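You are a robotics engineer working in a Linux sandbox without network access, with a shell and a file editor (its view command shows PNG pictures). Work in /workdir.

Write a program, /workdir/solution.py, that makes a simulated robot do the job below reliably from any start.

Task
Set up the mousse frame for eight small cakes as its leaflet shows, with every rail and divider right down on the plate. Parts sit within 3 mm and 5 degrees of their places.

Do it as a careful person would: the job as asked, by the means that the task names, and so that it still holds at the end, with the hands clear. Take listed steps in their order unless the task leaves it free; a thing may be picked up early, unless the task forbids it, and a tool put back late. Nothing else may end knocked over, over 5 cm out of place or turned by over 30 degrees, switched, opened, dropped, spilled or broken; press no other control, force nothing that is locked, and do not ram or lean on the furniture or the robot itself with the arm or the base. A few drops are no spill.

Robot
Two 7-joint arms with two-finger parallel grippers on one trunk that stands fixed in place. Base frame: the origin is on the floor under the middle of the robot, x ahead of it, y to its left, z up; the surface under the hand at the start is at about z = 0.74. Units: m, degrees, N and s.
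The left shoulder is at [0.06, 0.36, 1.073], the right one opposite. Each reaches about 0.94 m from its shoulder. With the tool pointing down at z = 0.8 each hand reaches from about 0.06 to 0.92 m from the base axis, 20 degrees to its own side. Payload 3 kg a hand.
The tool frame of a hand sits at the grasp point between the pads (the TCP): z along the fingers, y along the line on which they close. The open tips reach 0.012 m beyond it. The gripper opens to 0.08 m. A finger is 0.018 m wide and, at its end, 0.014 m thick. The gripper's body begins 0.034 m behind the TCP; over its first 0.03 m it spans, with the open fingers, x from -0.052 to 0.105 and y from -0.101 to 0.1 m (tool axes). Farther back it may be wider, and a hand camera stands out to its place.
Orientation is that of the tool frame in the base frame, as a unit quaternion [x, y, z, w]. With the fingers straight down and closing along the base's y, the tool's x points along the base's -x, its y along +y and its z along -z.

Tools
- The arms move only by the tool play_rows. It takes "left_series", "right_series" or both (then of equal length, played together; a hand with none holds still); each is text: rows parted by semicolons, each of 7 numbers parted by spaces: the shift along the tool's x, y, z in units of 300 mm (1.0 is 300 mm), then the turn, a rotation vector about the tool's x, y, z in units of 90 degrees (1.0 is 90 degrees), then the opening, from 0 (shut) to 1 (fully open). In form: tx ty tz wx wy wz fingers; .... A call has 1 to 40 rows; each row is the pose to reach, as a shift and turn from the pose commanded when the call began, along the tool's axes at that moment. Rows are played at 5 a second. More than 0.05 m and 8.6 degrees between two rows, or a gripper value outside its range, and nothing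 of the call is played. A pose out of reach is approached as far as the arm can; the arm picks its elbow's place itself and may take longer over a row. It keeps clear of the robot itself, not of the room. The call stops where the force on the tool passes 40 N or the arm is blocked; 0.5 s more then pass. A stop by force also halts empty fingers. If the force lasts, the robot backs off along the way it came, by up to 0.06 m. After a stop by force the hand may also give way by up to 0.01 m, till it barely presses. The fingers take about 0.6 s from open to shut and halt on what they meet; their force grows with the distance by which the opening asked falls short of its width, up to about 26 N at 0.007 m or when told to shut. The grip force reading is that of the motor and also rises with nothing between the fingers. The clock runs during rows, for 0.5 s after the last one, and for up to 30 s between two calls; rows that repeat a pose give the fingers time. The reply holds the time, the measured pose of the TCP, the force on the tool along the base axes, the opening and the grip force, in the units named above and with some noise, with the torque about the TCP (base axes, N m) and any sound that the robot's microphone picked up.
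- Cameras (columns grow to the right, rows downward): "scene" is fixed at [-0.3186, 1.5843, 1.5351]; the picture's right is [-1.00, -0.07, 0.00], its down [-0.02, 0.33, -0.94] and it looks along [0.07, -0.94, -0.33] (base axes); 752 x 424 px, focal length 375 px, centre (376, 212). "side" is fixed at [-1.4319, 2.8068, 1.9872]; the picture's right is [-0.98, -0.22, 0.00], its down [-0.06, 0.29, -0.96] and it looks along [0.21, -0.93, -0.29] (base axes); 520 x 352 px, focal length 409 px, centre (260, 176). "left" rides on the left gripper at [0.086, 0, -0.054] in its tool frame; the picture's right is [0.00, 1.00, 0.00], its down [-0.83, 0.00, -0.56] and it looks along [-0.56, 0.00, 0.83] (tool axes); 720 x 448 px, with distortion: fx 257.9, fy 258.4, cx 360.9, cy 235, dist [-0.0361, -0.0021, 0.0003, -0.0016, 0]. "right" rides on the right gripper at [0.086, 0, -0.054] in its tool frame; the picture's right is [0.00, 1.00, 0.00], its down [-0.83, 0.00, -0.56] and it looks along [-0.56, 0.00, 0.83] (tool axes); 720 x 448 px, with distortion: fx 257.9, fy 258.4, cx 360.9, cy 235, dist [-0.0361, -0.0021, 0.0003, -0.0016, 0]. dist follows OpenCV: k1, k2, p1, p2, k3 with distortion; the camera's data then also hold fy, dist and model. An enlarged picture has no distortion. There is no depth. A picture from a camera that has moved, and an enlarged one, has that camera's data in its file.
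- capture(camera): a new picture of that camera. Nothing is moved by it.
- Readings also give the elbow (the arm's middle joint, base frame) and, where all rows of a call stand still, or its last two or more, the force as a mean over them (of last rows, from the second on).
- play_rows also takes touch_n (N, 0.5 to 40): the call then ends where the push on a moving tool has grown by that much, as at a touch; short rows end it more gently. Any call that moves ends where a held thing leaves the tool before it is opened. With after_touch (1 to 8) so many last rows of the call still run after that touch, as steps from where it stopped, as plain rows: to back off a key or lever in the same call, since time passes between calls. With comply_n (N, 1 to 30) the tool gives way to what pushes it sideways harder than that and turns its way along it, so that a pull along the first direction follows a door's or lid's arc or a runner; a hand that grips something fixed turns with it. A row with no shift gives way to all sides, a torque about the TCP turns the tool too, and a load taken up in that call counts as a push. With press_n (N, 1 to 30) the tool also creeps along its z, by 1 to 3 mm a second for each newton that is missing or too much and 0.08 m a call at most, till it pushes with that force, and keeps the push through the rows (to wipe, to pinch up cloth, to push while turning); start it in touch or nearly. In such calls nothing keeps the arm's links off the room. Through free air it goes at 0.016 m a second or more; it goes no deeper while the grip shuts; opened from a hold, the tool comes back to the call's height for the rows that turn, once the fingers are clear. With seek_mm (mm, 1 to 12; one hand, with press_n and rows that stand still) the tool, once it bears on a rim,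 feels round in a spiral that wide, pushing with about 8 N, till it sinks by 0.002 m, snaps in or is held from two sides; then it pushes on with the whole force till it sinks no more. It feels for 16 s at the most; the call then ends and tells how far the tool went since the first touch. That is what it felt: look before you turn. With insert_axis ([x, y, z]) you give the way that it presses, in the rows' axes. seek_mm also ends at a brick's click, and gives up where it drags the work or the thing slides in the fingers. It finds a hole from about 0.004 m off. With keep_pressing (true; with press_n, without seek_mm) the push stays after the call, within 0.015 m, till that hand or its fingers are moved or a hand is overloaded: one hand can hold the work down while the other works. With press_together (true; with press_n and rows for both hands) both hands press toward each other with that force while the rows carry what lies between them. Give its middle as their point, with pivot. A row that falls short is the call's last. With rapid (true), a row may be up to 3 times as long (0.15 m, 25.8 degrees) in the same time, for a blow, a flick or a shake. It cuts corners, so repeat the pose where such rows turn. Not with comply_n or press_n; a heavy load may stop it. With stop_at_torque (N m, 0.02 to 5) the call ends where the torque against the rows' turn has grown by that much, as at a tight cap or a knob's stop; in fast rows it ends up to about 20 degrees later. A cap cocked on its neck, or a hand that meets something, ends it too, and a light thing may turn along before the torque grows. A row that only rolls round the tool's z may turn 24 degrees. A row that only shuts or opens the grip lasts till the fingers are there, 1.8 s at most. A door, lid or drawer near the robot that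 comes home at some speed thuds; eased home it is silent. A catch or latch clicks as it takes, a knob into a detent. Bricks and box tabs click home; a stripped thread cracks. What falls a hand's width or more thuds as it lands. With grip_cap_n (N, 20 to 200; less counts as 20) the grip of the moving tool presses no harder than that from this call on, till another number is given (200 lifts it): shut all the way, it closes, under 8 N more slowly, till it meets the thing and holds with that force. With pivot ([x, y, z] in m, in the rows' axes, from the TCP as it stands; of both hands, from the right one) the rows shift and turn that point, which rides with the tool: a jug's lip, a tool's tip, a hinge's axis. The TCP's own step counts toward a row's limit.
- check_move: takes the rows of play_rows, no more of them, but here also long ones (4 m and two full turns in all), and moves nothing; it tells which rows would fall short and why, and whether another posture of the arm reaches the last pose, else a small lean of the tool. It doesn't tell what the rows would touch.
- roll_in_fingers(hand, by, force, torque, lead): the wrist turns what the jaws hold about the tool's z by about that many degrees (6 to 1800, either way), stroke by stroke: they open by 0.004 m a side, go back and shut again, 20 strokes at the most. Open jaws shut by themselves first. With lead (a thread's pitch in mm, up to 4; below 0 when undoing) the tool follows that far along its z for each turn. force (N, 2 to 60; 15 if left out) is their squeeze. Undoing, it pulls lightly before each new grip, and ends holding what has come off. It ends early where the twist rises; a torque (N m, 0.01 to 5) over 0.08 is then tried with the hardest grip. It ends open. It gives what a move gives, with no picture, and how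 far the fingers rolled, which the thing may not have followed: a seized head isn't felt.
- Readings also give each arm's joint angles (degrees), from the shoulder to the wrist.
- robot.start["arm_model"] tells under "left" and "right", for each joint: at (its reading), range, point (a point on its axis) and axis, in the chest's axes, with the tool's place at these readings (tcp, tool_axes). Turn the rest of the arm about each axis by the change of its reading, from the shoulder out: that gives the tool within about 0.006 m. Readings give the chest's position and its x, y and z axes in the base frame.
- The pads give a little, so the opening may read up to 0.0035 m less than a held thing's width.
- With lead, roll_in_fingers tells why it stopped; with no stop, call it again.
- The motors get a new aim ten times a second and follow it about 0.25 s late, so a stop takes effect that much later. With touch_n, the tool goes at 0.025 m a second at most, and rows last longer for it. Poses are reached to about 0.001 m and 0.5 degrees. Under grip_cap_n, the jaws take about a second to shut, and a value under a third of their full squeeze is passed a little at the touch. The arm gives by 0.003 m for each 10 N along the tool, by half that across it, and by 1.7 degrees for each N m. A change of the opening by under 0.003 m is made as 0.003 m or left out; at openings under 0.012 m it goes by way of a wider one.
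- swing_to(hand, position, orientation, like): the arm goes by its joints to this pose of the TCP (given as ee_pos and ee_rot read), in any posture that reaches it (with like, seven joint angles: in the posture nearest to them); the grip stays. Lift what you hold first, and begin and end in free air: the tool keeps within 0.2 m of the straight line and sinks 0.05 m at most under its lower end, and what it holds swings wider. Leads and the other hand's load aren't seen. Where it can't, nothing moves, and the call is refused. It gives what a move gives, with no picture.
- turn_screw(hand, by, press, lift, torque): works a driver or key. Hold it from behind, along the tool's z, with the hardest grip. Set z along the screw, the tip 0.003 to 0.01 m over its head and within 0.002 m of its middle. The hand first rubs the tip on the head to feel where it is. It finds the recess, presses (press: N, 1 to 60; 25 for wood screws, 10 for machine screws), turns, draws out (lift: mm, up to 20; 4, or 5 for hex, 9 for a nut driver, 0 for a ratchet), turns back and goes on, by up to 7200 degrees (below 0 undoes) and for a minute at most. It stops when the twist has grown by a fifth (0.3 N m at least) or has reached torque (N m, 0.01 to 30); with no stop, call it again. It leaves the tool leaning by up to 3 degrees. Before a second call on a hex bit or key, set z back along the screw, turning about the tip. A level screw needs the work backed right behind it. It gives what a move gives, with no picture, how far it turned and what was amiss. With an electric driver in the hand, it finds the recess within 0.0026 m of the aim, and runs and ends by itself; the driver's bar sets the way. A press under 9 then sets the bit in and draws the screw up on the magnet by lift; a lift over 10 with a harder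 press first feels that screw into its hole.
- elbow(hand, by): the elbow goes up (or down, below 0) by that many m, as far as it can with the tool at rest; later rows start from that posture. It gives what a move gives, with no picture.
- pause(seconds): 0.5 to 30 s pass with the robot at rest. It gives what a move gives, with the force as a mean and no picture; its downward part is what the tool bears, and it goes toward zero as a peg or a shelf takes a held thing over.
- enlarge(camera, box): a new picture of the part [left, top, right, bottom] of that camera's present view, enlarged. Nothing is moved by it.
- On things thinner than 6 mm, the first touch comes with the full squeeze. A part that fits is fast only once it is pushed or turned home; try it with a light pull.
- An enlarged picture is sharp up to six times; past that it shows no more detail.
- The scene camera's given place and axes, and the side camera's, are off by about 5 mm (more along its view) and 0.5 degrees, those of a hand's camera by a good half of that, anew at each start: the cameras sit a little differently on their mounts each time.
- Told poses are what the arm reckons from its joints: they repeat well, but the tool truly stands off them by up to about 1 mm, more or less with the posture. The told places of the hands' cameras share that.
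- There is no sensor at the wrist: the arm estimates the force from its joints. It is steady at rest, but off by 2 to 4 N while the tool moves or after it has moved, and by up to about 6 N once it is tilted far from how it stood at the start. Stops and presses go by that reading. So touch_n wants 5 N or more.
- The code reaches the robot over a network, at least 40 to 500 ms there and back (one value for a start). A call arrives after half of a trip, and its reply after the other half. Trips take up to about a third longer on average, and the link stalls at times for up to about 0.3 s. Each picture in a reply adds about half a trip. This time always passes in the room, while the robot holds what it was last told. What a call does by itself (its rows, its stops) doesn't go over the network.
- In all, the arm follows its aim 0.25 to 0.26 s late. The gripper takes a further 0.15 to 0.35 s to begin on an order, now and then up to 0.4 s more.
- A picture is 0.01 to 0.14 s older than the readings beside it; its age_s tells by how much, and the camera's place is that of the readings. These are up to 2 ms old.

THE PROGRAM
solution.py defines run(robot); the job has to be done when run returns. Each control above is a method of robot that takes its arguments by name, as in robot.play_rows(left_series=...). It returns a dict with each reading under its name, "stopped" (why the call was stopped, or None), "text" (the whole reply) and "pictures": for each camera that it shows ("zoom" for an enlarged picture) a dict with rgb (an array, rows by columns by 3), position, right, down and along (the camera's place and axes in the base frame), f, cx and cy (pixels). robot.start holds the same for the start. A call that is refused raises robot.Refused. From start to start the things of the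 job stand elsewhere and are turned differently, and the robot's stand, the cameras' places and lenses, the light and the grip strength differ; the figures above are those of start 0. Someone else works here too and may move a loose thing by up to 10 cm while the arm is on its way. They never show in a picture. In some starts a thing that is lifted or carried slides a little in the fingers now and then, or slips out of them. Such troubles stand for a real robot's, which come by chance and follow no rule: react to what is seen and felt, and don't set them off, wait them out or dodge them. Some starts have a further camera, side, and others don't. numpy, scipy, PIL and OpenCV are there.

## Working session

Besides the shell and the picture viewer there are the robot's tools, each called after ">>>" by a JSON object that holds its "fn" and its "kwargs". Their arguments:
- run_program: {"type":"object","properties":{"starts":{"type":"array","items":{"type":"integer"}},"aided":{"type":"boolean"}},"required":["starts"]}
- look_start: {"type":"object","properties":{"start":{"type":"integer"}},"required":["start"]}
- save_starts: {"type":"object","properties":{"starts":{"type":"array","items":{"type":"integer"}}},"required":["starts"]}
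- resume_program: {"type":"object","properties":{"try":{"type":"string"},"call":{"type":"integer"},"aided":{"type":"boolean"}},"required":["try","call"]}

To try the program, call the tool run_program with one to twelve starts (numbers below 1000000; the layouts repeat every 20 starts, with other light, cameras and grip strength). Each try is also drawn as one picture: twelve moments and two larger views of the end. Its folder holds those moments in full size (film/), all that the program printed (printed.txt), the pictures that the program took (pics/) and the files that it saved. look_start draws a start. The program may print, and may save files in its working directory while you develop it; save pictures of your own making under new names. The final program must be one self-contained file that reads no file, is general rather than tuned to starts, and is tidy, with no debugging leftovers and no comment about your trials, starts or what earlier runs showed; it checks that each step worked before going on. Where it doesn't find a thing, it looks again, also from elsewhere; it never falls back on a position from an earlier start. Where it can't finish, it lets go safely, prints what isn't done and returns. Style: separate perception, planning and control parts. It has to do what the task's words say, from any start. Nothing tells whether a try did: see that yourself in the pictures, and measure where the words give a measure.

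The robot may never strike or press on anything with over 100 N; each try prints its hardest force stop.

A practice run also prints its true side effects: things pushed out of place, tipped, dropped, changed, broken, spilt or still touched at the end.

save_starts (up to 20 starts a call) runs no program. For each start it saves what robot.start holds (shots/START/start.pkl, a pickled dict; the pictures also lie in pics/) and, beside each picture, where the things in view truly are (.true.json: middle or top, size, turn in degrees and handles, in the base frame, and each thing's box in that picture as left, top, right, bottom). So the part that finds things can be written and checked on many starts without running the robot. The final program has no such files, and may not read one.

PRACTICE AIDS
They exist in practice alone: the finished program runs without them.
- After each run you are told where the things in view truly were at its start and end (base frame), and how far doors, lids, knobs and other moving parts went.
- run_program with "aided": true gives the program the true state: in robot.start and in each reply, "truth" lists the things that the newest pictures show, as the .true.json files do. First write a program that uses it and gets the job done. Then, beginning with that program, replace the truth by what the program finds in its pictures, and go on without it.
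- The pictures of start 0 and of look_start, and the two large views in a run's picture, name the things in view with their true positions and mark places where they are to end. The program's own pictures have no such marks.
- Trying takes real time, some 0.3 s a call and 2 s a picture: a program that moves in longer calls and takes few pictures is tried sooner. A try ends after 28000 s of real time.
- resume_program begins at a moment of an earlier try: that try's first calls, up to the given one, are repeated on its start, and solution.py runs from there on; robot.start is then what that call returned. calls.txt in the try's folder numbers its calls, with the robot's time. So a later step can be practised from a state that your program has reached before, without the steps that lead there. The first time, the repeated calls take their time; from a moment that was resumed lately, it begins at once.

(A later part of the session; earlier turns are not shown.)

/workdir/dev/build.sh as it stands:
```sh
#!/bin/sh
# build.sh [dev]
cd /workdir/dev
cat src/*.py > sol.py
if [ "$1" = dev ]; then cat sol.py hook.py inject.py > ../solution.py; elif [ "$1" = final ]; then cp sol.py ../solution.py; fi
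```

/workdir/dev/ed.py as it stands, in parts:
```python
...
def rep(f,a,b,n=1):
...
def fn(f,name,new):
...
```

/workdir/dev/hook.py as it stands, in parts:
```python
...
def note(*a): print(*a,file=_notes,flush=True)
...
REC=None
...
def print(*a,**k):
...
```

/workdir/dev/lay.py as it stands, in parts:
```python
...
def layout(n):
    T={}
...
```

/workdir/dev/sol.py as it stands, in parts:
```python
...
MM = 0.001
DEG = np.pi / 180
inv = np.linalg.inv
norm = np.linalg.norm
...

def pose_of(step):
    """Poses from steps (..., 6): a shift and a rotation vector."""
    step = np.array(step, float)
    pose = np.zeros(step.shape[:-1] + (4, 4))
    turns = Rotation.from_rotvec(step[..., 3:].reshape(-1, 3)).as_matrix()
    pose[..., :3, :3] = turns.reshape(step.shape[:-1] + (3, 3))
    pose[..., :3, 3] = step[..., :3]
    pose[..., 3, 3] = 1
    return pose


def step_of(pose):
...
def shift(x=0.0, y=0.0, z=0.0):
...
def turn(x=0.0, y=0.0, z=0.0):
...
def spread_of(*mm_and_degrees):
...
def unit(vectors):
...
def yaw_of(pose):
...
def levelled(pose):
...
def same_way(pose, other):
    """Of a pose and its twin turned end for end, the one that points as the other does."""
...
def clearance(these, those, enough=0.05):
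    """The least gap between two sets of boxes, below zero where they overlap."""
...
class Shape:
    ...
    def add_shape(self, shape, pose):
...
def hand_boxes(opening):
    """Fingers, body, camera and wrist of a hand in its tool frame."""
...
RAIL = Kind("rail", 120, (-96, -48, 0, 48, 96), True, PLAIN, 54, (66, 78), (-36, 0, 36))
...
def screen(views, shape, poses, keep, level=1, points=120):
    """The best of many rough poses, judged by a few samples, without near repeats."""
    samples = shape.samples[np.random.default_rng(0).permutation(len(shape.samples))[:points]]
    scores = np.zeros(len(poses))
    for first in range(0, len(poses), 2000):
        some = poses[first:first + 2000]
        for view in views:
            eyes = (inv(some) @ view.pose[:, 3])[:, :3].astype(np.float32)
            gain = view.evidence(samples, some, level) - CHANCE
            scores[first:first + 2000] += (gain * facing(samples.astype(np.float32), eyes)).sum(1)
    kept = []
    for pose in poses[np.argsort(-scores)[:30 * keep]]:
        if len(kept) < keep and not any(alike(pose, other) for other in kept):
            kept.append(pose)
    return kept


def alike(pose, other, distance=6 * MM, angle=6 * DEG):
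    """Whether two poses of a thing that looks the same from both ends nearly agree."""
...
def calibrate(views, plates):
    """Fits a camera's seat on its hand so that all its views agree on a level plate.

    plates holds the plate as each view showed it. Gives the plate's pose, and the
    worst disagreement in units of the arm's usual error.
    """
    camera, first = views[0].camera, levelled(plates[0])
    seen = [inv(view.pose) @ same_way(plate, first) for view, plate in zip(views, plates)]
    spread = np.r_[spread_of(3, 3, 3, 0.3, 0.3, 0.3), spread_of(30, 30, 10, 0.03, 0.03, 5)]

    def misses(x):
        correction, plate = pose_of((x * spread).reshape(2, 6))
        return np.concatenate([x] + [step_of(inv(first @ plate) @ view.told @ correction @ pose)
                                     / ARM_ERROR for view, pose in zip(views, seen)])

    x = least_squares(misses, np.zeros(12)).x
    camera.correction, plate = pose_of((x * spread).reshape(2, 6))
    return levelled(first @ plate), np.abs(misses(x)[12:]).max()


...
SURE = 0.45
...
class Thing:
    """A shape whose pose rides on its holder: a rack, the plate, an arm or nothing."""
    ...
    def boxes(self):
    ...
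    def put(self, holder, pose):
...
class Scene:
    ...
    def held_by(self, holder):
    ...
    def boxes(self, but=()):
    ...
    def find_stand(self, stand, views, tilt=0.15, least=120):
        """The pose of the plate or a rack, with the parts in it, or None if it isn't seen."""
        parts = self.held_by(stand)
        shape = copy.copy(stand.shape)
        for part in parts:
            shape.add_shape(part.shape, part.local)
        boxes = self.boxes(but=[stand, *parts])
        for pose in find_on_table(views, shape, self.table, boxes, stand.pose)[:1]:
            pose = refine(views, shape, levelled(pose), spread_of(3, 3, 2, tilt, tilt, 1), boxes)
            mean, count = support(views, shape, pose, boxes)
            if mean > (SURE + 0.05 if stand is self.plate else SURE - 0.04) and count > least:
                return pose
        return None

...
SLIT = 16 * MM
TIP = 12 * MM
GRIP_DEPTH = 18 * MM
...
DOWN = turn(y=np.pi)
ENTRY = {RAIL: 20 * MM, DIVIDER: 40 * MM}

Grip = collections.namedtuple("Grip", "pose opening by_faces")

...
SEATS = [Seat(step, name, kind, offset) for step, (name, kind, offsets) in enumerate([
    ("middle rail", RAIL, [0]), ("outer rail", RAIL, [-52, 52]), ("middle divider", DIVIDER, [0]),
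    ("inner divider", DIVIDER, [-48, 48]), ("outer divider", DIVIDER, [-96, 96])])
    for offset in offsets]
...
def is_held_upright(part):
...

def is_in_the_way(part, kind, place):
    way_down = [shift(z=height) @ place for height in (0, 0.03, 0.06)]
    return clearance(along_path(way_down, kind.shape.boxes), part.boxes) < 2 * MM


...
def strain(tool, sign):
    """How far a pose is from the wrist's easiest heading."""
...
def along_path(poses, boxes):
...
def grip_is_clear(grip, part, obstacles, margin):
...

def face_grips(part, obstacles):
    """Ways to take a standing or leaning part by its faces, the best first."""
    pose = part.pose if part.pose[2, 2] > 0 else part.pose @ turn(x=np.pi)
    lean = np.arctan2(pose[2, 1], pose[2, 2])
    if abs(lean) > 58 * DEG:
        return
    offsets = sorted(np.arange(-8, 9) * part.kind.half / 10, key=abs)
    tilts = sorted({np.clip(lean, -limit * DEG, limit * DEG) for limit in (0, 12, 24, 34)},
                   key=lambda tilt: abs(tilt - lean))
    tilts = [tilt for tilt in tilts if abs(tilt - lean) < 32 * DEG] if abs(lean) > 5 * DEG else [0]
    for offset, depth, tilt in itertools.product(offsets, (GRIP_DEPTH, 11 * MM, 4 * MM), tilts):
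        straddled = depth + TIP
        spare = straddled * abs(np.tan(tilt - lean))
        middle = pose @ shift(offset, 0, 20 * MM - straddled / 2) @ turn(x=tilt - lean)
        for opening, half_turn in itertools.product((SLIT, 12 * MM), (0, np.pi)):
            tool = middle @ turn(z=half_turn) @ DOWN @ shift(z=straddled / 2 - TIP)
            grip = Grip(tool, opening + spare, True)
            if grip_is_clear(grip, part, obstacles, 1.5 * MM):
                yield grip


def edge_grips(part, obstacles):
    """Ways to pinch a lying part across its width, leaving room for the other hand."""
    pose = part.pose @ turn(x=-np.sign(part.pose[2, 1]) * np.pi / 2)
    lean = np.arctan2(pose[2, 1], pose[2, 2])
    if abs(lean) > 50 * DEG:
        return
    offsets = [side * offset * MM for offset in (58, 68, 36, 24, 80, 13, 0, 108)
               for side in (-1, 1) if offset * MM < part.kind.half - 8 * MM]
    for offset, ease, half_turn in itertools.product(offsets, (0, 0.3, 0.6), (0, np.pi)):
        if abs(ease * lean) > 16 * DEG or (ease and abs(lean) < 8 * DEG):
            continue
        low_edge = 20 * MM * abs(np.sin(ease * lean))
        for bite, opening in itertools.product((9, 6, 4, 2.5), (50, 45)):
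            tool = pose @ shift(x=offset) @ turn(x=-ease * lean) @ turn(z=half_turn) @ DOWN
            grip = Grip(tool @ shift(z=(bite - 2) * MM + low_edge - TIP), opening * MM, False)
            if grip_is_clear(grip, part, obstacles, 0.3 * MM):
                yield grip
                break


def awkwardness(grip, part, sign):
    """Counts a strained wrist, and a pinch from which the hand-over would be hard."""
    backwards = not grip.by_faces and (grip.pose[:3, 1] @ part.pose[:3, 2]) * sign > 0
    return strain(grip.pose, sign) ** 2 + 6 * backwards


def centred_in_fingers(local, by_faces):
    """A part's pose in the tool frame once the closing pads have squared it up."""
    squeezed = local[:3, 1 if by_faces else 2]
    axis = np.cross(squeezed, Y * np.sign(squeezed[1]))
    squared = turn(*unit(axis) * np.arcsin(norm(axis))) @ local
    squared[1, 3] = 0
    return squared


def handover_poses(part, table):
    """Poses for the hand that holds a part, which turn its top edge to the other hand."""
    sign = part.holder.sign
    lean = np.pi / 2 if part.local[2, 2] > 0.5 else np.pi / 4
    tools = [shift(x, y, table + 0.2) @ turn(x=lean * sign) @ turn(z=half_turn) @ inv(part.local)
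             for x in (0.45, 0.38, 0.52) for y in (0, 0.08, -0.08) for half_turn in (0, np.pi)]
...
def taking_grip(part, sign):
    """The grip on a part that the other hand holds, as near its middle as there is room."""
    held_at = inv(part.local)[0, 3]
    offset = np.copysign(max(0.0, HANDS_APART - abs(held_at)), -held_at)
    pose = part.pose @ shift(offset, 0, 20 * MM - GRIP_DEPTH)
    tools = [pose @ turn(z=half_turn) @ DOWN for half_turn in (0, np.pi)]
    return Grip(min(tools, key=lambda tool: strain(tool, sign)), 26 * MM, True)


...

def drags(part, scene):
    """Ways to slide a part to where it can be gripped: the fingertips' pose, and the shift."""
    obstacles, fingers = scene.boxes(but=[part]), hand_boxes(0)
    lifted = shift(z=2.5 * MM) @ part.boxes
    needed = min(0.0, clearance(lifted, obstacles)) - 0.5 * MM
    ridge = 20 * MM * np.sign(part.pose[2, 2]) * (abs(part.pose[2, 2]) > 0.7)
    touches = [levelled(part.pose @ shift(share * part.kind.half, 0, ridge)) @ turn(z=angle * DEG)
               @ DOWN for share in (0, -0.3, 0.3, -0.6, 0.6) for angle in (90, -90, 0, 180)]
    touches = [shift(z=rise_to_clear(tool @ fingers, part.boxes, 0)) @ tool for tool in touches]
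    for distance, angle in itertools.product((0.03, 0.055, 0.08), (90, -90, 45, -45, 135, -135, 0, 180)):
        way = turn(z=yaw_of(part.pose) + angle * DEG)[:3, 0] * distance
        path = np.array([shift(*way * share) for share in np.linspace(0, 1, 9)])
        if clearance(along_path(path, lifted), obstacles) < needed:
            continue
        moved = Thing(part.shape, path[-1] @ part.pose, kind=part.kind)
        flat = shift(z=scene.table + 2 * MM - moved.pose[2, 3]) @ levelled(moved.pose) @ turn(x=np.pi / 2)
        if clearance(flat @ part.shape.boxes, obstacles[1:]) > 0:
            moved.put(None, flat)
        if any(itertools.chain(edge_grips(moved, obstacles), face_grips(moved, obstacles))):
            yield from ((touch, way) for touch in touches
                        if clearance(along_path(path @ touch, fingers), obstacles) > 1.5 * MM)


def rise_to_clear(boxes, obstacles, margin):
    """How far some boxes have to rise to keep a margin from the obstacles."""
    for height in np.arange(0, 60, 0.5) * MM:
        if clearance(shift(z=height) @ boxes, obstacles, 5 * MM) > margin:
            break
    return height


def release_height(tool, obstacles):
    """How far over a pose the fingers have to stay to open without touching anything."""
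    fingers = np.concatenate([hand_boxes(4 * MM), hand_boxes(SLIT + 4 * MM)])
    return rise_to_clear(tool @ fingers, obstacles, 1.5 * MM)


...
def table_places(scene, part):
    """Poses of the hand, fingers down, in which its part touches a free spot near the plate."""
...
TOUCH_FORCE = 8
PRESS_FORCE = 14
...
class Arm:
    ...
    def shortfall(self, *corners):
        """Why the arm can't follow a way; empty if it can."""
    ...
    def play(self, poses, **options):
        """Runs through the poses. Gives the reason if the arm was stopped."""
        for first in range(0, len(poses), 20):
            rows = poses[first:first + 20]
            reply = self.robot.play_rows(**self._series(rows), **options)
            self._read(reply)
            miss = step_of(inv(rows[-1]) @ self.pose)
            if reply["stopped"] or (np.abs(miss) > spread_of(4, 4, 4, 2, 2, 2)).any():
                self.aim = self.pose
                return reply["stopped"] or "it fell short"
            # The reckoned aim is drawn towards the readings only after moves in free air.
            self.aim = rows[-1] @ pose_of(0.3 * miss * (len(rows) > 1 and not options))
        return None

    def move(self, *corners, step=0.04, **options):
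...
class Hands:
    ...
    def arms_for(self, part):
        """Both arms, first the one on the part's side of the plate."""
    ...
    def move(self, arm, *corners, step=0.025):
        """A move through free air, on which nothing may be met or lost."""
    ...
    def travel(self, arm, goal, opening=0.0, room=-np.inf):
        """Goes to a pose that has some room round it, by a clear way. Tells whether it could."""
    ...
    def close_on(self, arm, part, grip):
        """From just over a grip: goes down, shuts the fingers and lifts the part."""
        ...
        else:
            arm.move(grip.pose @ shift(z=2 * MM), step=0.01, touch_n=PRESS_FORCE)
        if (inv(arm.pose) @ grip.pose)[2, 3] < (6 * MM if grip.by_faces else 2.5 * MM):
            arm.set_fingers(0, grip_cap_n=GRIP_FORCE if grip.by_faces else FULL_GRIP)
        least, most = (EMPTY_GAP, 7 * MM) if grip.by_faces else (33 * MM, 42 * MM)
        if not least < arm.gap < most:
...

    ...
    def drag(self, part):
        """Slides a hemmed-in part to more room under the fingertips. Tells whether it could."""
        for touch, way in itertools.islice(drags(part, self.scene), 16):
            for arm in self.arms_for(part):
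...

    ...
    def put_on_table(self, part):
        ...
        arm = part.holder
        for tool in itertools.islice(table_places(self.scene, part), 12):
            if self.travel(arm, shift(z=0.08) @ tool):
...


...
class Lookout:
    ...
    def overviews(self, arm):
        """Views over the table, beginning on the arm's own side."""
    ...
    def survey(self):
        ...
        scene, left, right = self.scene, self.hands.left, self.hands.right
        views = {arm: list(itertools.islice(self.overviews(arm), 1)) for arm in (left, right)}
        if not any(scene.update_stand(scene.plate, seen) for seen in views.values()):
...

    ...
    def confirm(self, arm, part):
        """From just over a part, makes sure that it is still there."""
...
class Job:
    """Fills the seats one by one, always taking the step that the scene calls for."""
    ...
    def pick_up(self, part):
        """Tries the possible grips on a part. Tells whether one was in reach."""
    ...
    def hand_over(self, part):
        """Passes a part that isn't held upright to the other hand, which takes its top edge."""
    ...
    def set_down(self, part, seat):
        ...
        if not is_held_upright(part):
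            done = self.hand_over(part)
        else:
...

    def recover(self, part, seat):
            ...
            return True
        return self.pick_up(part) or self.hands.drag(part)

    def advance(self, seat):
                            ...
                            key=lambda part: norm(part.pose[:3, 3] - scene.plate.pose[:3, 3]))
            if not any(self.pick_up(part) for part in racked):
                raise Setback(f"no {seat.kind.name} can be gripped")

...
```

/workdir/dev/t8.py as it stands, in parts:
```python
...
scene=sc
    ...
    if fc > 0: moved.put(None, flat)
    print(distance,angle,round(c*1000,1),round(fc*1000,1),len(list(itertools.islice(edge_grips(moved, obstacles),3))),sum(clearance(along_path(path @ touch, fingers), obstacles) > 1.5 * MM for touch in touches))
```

View /workdir/dev/a.png

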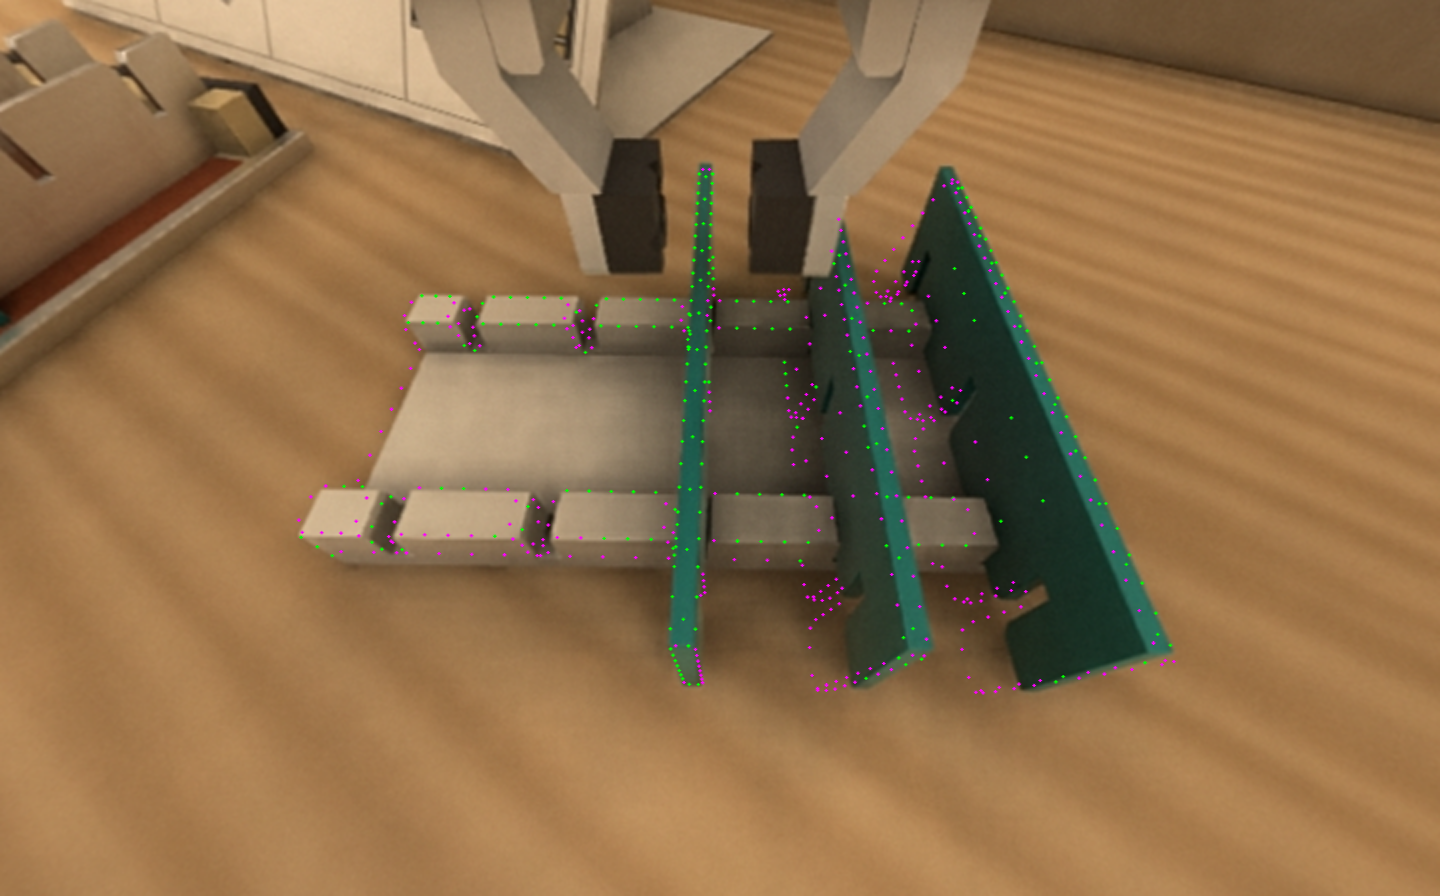

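```bash
cd /workdir/dev; cp -r src old/src_013; cat ed.py; cat > e1.py <<'E'
from ed import *
rep('4_scene','''        parts = self.held_by(stand)
        shape = copy.copy(stand.shape)
        for part in parts:
            shape.add_shape(part.shape, part.local)
''','''        parts = self.held_by(stand)
        shape = copy.copy(stand.shape)
        for part in parts:
            if stand is not self.plate:
                part.local = min(part.kind.in_rack, key=lambda slot: norm((slot - part.local)[:, 3]))
            shape.add_shape(part.shape, part.local)
''')
rep('4_scene','''            if mean > (SURE + 0.05 if stand is self.plate else SURE - 0.04) and count > least:
''','''            unmoved = stand.pose is not None and alike(pose, stand.pose)
            needed = (SURE + 0.05 if stand is self.plate else SURE - 0.04) - 0.08 * unmoved
            if mean > needed and count > least:
''')
rep('5_planning','Grip = collections.namedtuple("Grip", "pose opening by_faces")','Grip = collections.namedtuple("Grip", "pose opening by_faces cost")')
fn('5_planning','face_grips','''def face_grips(part, obstacles):
    """Ways to take a standing or leaning part by its faces, from its middle outwards."""
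    pose = part.pose if part.pose[2, 2] > 0 else part.pose @ turn(x=np.pi)
    lean = np.arctan2(pose[2, 1], pose[2, 2])
    if abs(lean) > 58 * DEG:
        return
    shares = sorted(np.arange(-8, 9) / 10, key=abs)
    tilts = {np.clip(lean, -limit * DEG, limit * DEG) for limit in (0, 12, 24, 34)}
    askews = [tilt - lean for tilt in (tilts if abs(lean) > 5 * DEG else [0])
              if abs(tilt - lean) < 32 * DEG]
    for share, depth, askew in itertools.product(shares, (GRIP_DEPTH, 11 * MM, 4 * MM), askews):
        straddled = depth + TIP
        middle = pose @ shift(share * part.kind.half, 0, 20 * MM - straddled / 2) @ turn(x=askew)
        for opening, half_turn in itertools.product((SLIT, 12 * MM), (0, np.pi)):
            tool = middle @ turn(z=half_turn) @ DOWN @ shift(z=straddled / 2 - TIP)
            cost = 8 * abs(share) + 5 * abs(askew) - (depth + opening) / (7 * MM)
            grip = Grip(tool, opening + straddled * abs(np.tan(askew)), True, cost)
            if grip_is_clear(grip, part, obstacles, 1.5 * MM):
                yield grip
''')
fn('5_planning','edge_grips','''def edge_grips(part, obstacles):
    """Ways to pinch a lying part across its width, leaving room for the other hand."""
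    pose = part.pose @ turn(x=-np.sign(part.pose[2, 1]) * np.pi / 2)
    lean = np.arctan2(pose[2, 1], pose[2, 2])
    if abs(lean) > 50 * DEG:
        return
    offsets = [offset * MM for offset in (58, 68, 36, 24, 80, 13, 0)
               if offset * MM < part.kind.half - 8 * MM]
    eases = (0, 0.3, 0.6, 1) if abs(lean) > 8 * DEG else [0]
    askews = [ease * lean for ease in eases if abs(ease * lean) < 36 * DEG]
    for (rank, offset), side, askew, half_turn in itertools.product(
            enumerate(offsets), (-1, 1), askews, (0, np.pi)):
        middle = pose @ shift(x=side * offset) @ turn(x=-askew) @ turn(z=half_turn) @ DOWN
        low_edge = 20 * MM * abs(np.sin(askew))
        for bite, opening in itertools.product((9, 6, 4, 2.5), (50, 45)):
            tool = middle @ shift(z=(bite - 2) * MM + low_edge - TIP)
            cost = 0.7 * rank + 3 * abs(askew) + 5 * (abs(askew) > SQUARE) - 0.4 * bite
            grip = Grip(tool, opening * MM * np.cos(askew), False, cost)
            if grip_is_clear(grip, part, obstacles, 0.3 * MM):
                yield grip
                break


def can_let_go(grip, part, place, obstacles):
    """Whether a hand that holds a part by this grip has room to set it into a place."""
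    local = centred_in_fingers(inv(grip.pose) @ part.pose, True)
    entered = shift(z=ENTRY[part.kind] - 8 * MM) @ place
    return any(clearance(entered @ turn(z=half_turn) @ inv(local) @ LETTING_GO, obstacles) > 2 * MM
               for half_turn in (0, np.pi))


def grip_choices(part, seat, scene):
    """Lists of grips: by the faces with room at the seat, by the faces at all, by the edges."""
    obstacles, place = scene.boxes(but=[part]), scene.plate.pose @ seat.local
    if part.kind is seat.kind and part.pose[2, 2] > 0:
        roomy = (grip for grip in face_grips(part, obstacles)
                 if can_let_go(grip, part, place, obstacles))
        yield list(itertools.islice(roomy, 40))
    if part.holder is None:
        yield list(itertools.islice(face_grips(part, obstacles), 40))
        yield list(edge_grips(part, obstacles))
''')
rep('5_planning','''ENTRY = {''','''SQUARE = 16 * DEG
LETTING_GO = np.concatenate([hand_boxes(4 * MM), hand_boxes(SLIT + 4 * MM)])
ENTRY = {''')
rep('5_planning','''    fingers = np.concatenate([hand_boxes(4 * MM), hand_boxes(SLIT + 4 * MM)])
    return rise_to_clear(tool @ fingers, obstacles, 1.5 * MM)''','''    return rise_to_clear(tool @ LETTING_GO, obstacles, 1.5 * MM)''')
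rep('5_planning','''    """A part's pose in the tool frame once the closing pads have squared it up."""
    squeezed = local[:3, 1 if by_faces else 2]
    axis = np.cross(squeezed, Y * np.sign(squeezed[1]))
    squared = turn(*unit(axis) * np.arcsin(norm(axis))) @ local
''','''    """A part's pose in the tool frame once the pads have shut; a very askew pinch stays so."""
    squeezed = local[:3, 1 if by_faces else 2]
    axis = np.cross(squeezed, Y * np.sign(squeezed[1]))
    askew = np.arcsin(norm(axis))
    squared = turn(*unit(axis) * askew * (by_faces or askew < SQUARE)) @ local
''')
rep('5_planning','''def is_in_the_way(''','''def is_held_square(part):
    return np.abs(part.local[1, 1:3]).max() > np.cos(SQUARE)


def is_in_the_way(''')
rep('5_planning','26 * MM, True)','26 * MM, True, 0)')
fn('5_planning','drags','''def drags(part, scene):
    """Ways to slide a part to where it can be gripped: the fingertips' pose, and the shift.

    Those that nudge another thing a little come last.
    """
    obstacles, fingers = scene.boxes(but=[part]), hand_boxes(0)
    lifted = shift(z=2.5 * MM) @ part.boxes
    at_rest = min(0.0, clearance(lifted, obstacles))
    ridge = 20 * MM * np.sign(part.pose[2, 2]) * (abs(part.pose[2, 2]) > 0.7)
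    spots = [levelled(part.pose @ shift(share * part.kind.half, 0, ridge))
             for share in (0, -0.3, 0.3, -0.6, 0.6)]
    touches = [spot @ turn(z=angle * DEG) @ DOWN for spot in spots for angle in (90, -90, 0, 180)]
    touches = [shift(z=rise_to_clear(tool @ fingers, part.boxes, 0)) @ tool for tool in touches]
    for nudge, distance, angle in itertools.product(
            (0.5 * MM, 8 * MM), (0.03, 0.055, 0.08), (90, -90, 45, -45, 135, -135, 0, 180)):
        way = turn(z=yaw_of(part.pose) + angle * DEG)[:3, 0] * distance
        path = np.array([shift(*way * share) for share in np.linspace(0, 1, 9)])
        if (clearance(along_path(path, lifted), obstacles) > at_rest - nudge
                and can_be_gripped(come_to_rest(part, path[-1] @ part.pose, scene), obstacles)):
            yield from ((touch, way) for touch in touches
                        if clearance(along_path(path @ touch, fingers), obstacles) > 1.5 * MM)


def come_to_rest(part, pose, scene):
    """The part as it would be after sliding to a pose: flat on the table if there is room."""
    flat = shift(z=scene.table + 2 * MM - pose[2, 3]) @ levelled(pose) @ turn(x=np.pi / 2)
    has_room = clearance(flat @ part.shape.boxes, scene.boxes(but=[part])[1:]) > 0
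    return Thing(part.shape, flat if has_room else pose, kind=part.kind)


def can_be_gripped(part, obstacles):
    return any(itertools.chain(edge_grips(part, obstacles), face_grips(part, obstacles)))
''')
rep('6_control','''            arm.move(grip.pose @ shift(z=2 * MM), step=0.01, touch_n=PRESS_FORCE)
''','''            if not arm.move(grip.pose @ shift(z=-6 * MM), step=0.01, touch_n=TOUCH_FORCE):
                arm.move(grip.pose @ shift(z=2 * MM), step=1.5 * MM, touch_n=PRESS_FORCE)
''')
rep('6_control','''        else:
            if not arm.move(grip.pose @ shift(z=-6 * MM), step=0.01, touch_n=TOUCH_FORCE):
                arm.move(grip.pose @ shift(z=2 * MM), step=1.5 * MM, touch_n=PRESS_FORCE)
''','''        elif not arm.move(grip.pose @ shift(z=-6 * MM), step=0.01, touch_n=TOUCH_FORCE):
            arm.move(grip.pose @ shift(z=2 * MM), step=1.5 * MM, touch_n=PRESS_FORCE)
''')
rep('6_control','(33 * MM, 42 * MM)','(30 * MM, 42 * MM)')
fn('8_job','pick_up','''    def pick_up(self, part, seat):
        """Tries the possible grips on a part. Tells whether one was in reach."""
        hands = self.hands
        for grips in grip_choices(part, seat, self.scene):
            options = [(grip.cost + 2 * order + awkwardness(grip, part, arm.sign), arm, grip)
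                       for order, arm in enumerate(hands.arms_for(part)) for grip in grips]
            for _, arm, grip in sorted(options, key=lambda option: option[0])[:20]:
                on_part = inv(part.pose) @ grip.pose
                if hands.travel(arm, grip.pose @ shift(z=-0.05), max(grip.opening, SLIT)):
                    self.lookout.confirm(arm, part)
                    if not arm.shortfall(grip.pose):
                        hands.close_on(arm, part, grip._replace(pose=part.pose @ on_part))
                        self.pressed.discard(part)
                        return True
        return False
''')
rep('8_job','self.pick_up(part) or','self.pick_up(part, seat) or')
rep('8_job','self.pick_up(part) for','self.pick_up(part, seat) for')
rep('8_job','done = self.hand_over(part)','done = is_held_square(part) and self.hand_over(part)')
E
python3 e1.py && ./build.sh && cat >> t8.py <<'E'
t=time.time()
G=sorted(edge_grips(part,obstacles),key=lambda g:g.cost); print(len(G),time.time()-t)
for g in G[:6]: print(np.round(step_of(inv(part.pose)@g.pose@DOWN)/spread_of(1,1,1,1,1,1),1),g.opening,g.cost)
t=time.time()
for touch,way in itertools.islice(drags(part,sc),0,40,8): print(np.round(way,3),time.time()-t)
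sc,T=layout(5)
rails=[p for p in sc.parts if p.kind is RAIL]
rails[0].put(sc.plate,sc.plate.pose@SEATS[0].local)
for seat in SEATS[1:3]:
  t=time.time()
  G=sorted(next(grip_choices(rails[1],seat,sc)),key=lambda g:g.cost); print(len(G),time.time()-t)
  for g in G[:4]: print(np.round(step_of(inv(rails[1].pose)@g.pose@DOWN)/spread_of(1,1,1,1,1,1),1),g.opening,g.cost)
E
python3 t8.py | tail -26
```

```text
"""edit helper: rep(file, old, new); fn(file, name, new_text) replaces a def/class block"""
import re
def rep(f,a,b,n=1):
    f='/workdir/dev/src/'+f; s=open(f).read(); assert s.count(a)>=1,('missing',a); assert n==0 or s.count(a)==n,('count',s.count(a),a)
    open(f,'w').write(s.replace(a,b))
def fn(f,name,new):
    f='/workdir/dev/src/'+f; L=open(f).read().split('\n')
    I=[i for i,l in enumerate(L) if re.match(r'\s*(def|class) %s\b'%name,l)]; assert len(I)==1,(name,I)
    i=I[0]; ind=len(L[i])-len(L[i].lstrip()); j=i+1
    while j<len(L) and (not L[j].strip() or len(L[j])-len(L[j].lstrip())>ind): j+=1
    while not L[j-1].strip(): j-=1
    if not new.strip():
        while j<len(L) and not L[j].strip(): j+=1
        L[i:j]=[]
    else: L[i:j]=new.strip('\n').split('\n')
    open(f,'w').write('\n'.join(L))
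needed -0.0005 0.0005679491924311594
[np.float64(12.6), np.float64(12.6), np.float64(16.8), np.float64(16.8), np.float64(14.3), np.float64(14.3), np.float64(16.8), np.float64(16.8), np.float64(11.3), np.float64(11.3), np.float64(16.8), np.float64(16.8), np.float64(7.6), np.float64(7.6), np.float64(4.8), np.float64(4.8), np.float64(7.2), np.float64(2.7), np.float64(-6.9), np.float64(-6.9)]
0.03 90 -10.6 -4.0 0 18
0.03 -90 -10.3 -5.8 0 10
0.03 45 -4.7 -4.0 0 16
0.03 -45 -4.3 -4.0 0 6
0.03 135 -6.1 -4.0 0 18
0.03 -135 -1.5 -3.2 0 11
0.03 0 3.1 -3.4 0 14
0.03 180 3.1 -3.4 0 18
0.055 90 -10.8 -4.0 0 18
0.055 -90 -17.8 -5.8 0 10
0.055 45 -10.3 -4.0 0 14
0.055 -45 -16.8 -5.8 0 6
0.055 135 -8.6 -4.0 0 18
0.055 -135 -8.3 -4.0 0 11
0.055 0 3.1 -3.4 0 12
0.055 180 3.1 -3.4 0 18
0.08 90 -10.8 -4.0 0 18
0.08 -90 -28.3 -5.8 0 10
0.08 45 -10.8 -4.0 0 13
0.08 -45 -23.2 -5.8 0 2
0.08 135 -10.8 -4.0 0 18
0.08 -135 -13.1 -5.8 0 11
0.08 0 3.1 -3.4 0 8
0.08 180 -5.3 -4.0 0 18Traceback (most recent call last):
  File "/workdir/dev/e1.py", line 2, in <module>
    rep('4_scene','''        parts = self.held_by(stand)
    ~~~^^^^^^^^^^^^^^^^^^^^^^^^^^^^^^^^^^^^^^^^^^^^^^^^^
            shape = copy.copy(stand.shape)
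            ^^^^^^^^^^^^^^^^^^^^^^^^^^^^^^
    ...<7 lines>...
                shape.add_shape(part.shape, part.local)
                ^^^^^^^^^^^^^^^^^^^^^^^^^^^^^^^^^^^^^^^
    ''')
    ^^^^
  File "/workdir/dev/ed.py", line 4, in rep
    f='/workdir/dev/src/'+f; s=open(f).read(); assert s.count(a)>=1,('missing',a); assert n==0 or s.count(a)==n,('count',s.count(a),a)
                               ~~~~^^^
FileNotFoundError: [Errno 2] No such file or directory: '/workdir/dev/src/4_scene'
```

```bash
cd /workdir/dev; sed -i "s|f='/workdir/dev/src/'+f;|f='/workdir/dev/src/'+f.removesuffix('.py')+'.py';|" ed.py; python3 e1.py && ./build.sh && cat >> t8.py <<'E'
t=time.time()
G=sorted(edge_grips(part,obstacles),key=lambda g:g.cost); print(len(G),time.time()-t)
for g in G[:6]: print(np.round(step_of(inv(part.pose)@g.pose@DOWN)/spread_of(1,1,1,1,1,1),1),g.opening,g.cost)
t=time.time()
for touch,way in itertools.islice(drags(part,sc),0,40,8): print(np.round(way,3),time.time()-t)
sc,T=layout(5)
rails=[p for p in sc.parts if p.kind is RAIL]
rails[0].put(sc.plate,sc.plate.pose@SEATS[0].local)
for seat in SEATS[1:3]:
  t=time.time()
  G=sorted(next(grip_choices(rails[1],seat,sc)),key=lambda g:g.cost); print(len(G),time.time()-t)
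  for g in G[:4]: print(np.round(step_of(inv(rails[1].pose)@g.pose@DOWN)/spread_of(1,1,1,1,1,1),1),g.opening,g.cost)
E
python3 t8.py | tail -n +29
```

```text
0.08 0 3.1 -3.4 0 8
0.08 180 -5.3 -4.0 3 18
0 0.7233061790466309
[-0.03  -0.003  0.   ] 0.9567914009094238
[-0.03  -0.003  0.   ] 0.966792106628418
[-0.03  -0.003  0.   ] 0.9766919612884521
[-0.055 -0.006  0.   ] 1.775102138519287
[-0.055 -0.006  0.   ] 1.7844603061676025
40 0.2774977684020996
[-36.   0.  16.   0.  -0.   0.] 0.016 -0.4571428571428573
[-36.   0.  16.   0.  -0. 180.] 0.016 -0.4571428571428573
[36.  0. 16.  0. -0.  0.] 0.016 -0.4571428571428573
[ 36.   0.  16.   0.  -0. 180.] 0.016 -0.4571428571428573
40 0.058377742767333984
[ 0.  0.  2.  0. -0.  0.] 0.016 -4.857142857142858
[  0.   0.   2.   0.  -0. 180.] 0.016 -4.857142857142858
[ 0.  0.  2.  0. -0.  0.] 0.012 -4.285714285714286
[  0.   0.   2.   0.  -0. 180.] 0.012 -4.285714285714286
```

```bash
cd /workdir/dev; cat > e1.py <<'E'
from ed import *
rep('5_planning','''Grip = collections.namedtuple("Grip", "pose opening by_faces cost")''','''# ends holds the poses in which the hand has room to set the part into its seat.
Grip = collections.namedtuple("Grip", "pose opening by_faces cost ends", defaults=(0, ()))''')
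rep('5_planning','26 * MM, True, 0)','26 * MM, True)')
fn('5_planning','can_let_go','''def with_ends(grips, part, place, obstacles):
    """Those of the grips with which the hand has room to set the part into a place."""
    entered = shift(z=ENTRY[part.kind] - 8 * MM) @ place
    for grip in grips:
        local = centred_in_fingers(inv(grip.pose) @ part.pose, True)
        tools = [entered @ turn(z=half_turn) @ inv(local) for half_turn in (0, np.pi)]
        ends = [tool for tool in tools if clearance(tool @ LETTING_GO, obstacles) > 2 * MM]
        if ends:
            yield grip._replace(ends=ends)
''')
rep('5_planning','''        roomy = (grip for grip in face_grips(part, obstacles)
                 if can_let_go(grip, part, place, obstacles))
        yield list(itertools.islice(roomy, 40))
''','''        yield first(40, with_ends(face_grips(part, obstacles), part, place, obstacles))
''')
rep('5_planning','yield list(itertools.islice(face_grips(part, obstacles), 40))','yield first(40, face_grips(part, obstacles))')
fn('5_planning','awkwardness','''def awkwardness(grip, part, sign):
    """Counts a strained wrist, and a grip from which the hand-over or setting would be hard."""
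    backwards = not grip.by_faces and (grip.pose[:3, 1] @ part.pose[:3, 2]) * sign > 0
    twisted = min((strain(end, sign) for end in grip.ends), default=0) > 100 * DEG
    return grip.cost + strain(grip.pose, sign) ** 2 + 6 * backwards + 3 * twisted
''')
rep('8_job','(grip.cost + 2 * order','(2 * order')
rep('1_geometry','''def pose_of(step):''','''def first(count, items):
    return list(itertools.islice(items, count))


def pose_of(step):''')
rep('6_control','itertools.islice(drags(part, self.scene), 16)','first(16, drags(part, self.scene))')
rep('6_control','itertools.islice(table_places(self.scene, part), 12)','first(12, table_places(self.scene, part))')
rep('7_lookout','list(itertools.islice(self.overviews(arm), 1))','first(1, self.overviews(arm))')
rep('6_control','''        for first in range(0, len(poses), 20):
            rows = poses[first:first + 20]''','''        for done in range(0, len(poses), 20):
            rows = poses[done:done + 20]''')
rep('3_perception','''    for first in range(0, len(poses), 2000):
        some = poses[first:first + 2000]''','''    for done in range(0, len(poses), 2000):
        some = poses[done:done + 2000]''')
rep('3_perception','scores[first:first + 2000]','scores[done:done + 2000]')
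rep('3_perception','camera, first = views[0].camera','camera, rough = views[0].camera')
rep('3_perception','same_way(plate, first)','same_way(plate, rough)')
rep('3_perception','inv(first @ plate)','inv(rough @ plate)')
rep('3_perception','levelled(first @ plate)','levelled(rough @ plate)')
E
python3 e1.py && ./build.sh dev && grep -n "first" sol.py | grep -v '"""'; python3 t8.py | tail -n 10
```

```text
28:def first(count, items):
1062:        yield first(40, with_ends(face_grips(part, obstacles), part, place, obstacles))
1064:        yield first(40, face_grips(part, obstacles))
1440:        for touch, way in first(16, drags(part, self.scene)):
1464:        for tool in first(12, table_places(self.scene, part)):
1543:        views = {arm: first(1, self.overviews(arm)) for arm in (left, right)}
40 0.24863815307617188
[-36.   0.  16.   0.  -0.   0.] 0.016 -0.4571428571428573
[-36.   0.  16.   0.  -0. 180.] 0.016 -0.4571428571428573
[36.  0. 16.  0. -0.  0.] 0.016 -0.4571428571428573
[ 36.   0.  16.   0.  -0. 180.] 0.016 -0.4571428571428573
40 0.06138801574707031
[ 0.  0.  2.  0. -0.  0.] 0.016 -4.857142857142858
[  0.   0.   2.   0.  -0. 180.] 0.016 -4.857142857142858
[ 0.  0.  2.  0. -0.  0.] 0.012 -4.285714285714286
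[  0.   0.   2.   0.  -0. 180.] 0.012 -4.285714285714286
```

```bash
cd /workdir/dev; cat > inject_table.py <<'E'

_sq=is_held_square; _tabled=set()
def is_held_square(part):
    if abs(part.local[1,2])>0.7 and part.kind not in _tabled:
        _tabled.add(part.kind); note('  %d INDUCED TABLE'%REC.n); return False
    return _sq(part)
E
cat > inject_flip.py <<'E'

_sd=Job.set_down; _flipped=set()
def set_down(s,part,seat):
    if part.kind not in _flipped and is_held_upright(part):
        _flipped.add(part.kind); note('  %d INDUCED FLIP'%REC.n)
        part.local=part.local@turn(x=np.pi)
        s.scene.update_held=lambda *a: True
        try: s.hand_over(part)
        finally:
            del s.scene.update_held
            part.local=part.local@turn(x=np.pi)
        return
    _sd(s,part,seat)
Job.set_down=set_down
E
cat inject_drop.py inject_table.py > inject.py; ./build.sh dev
```

```text
(no output)
```

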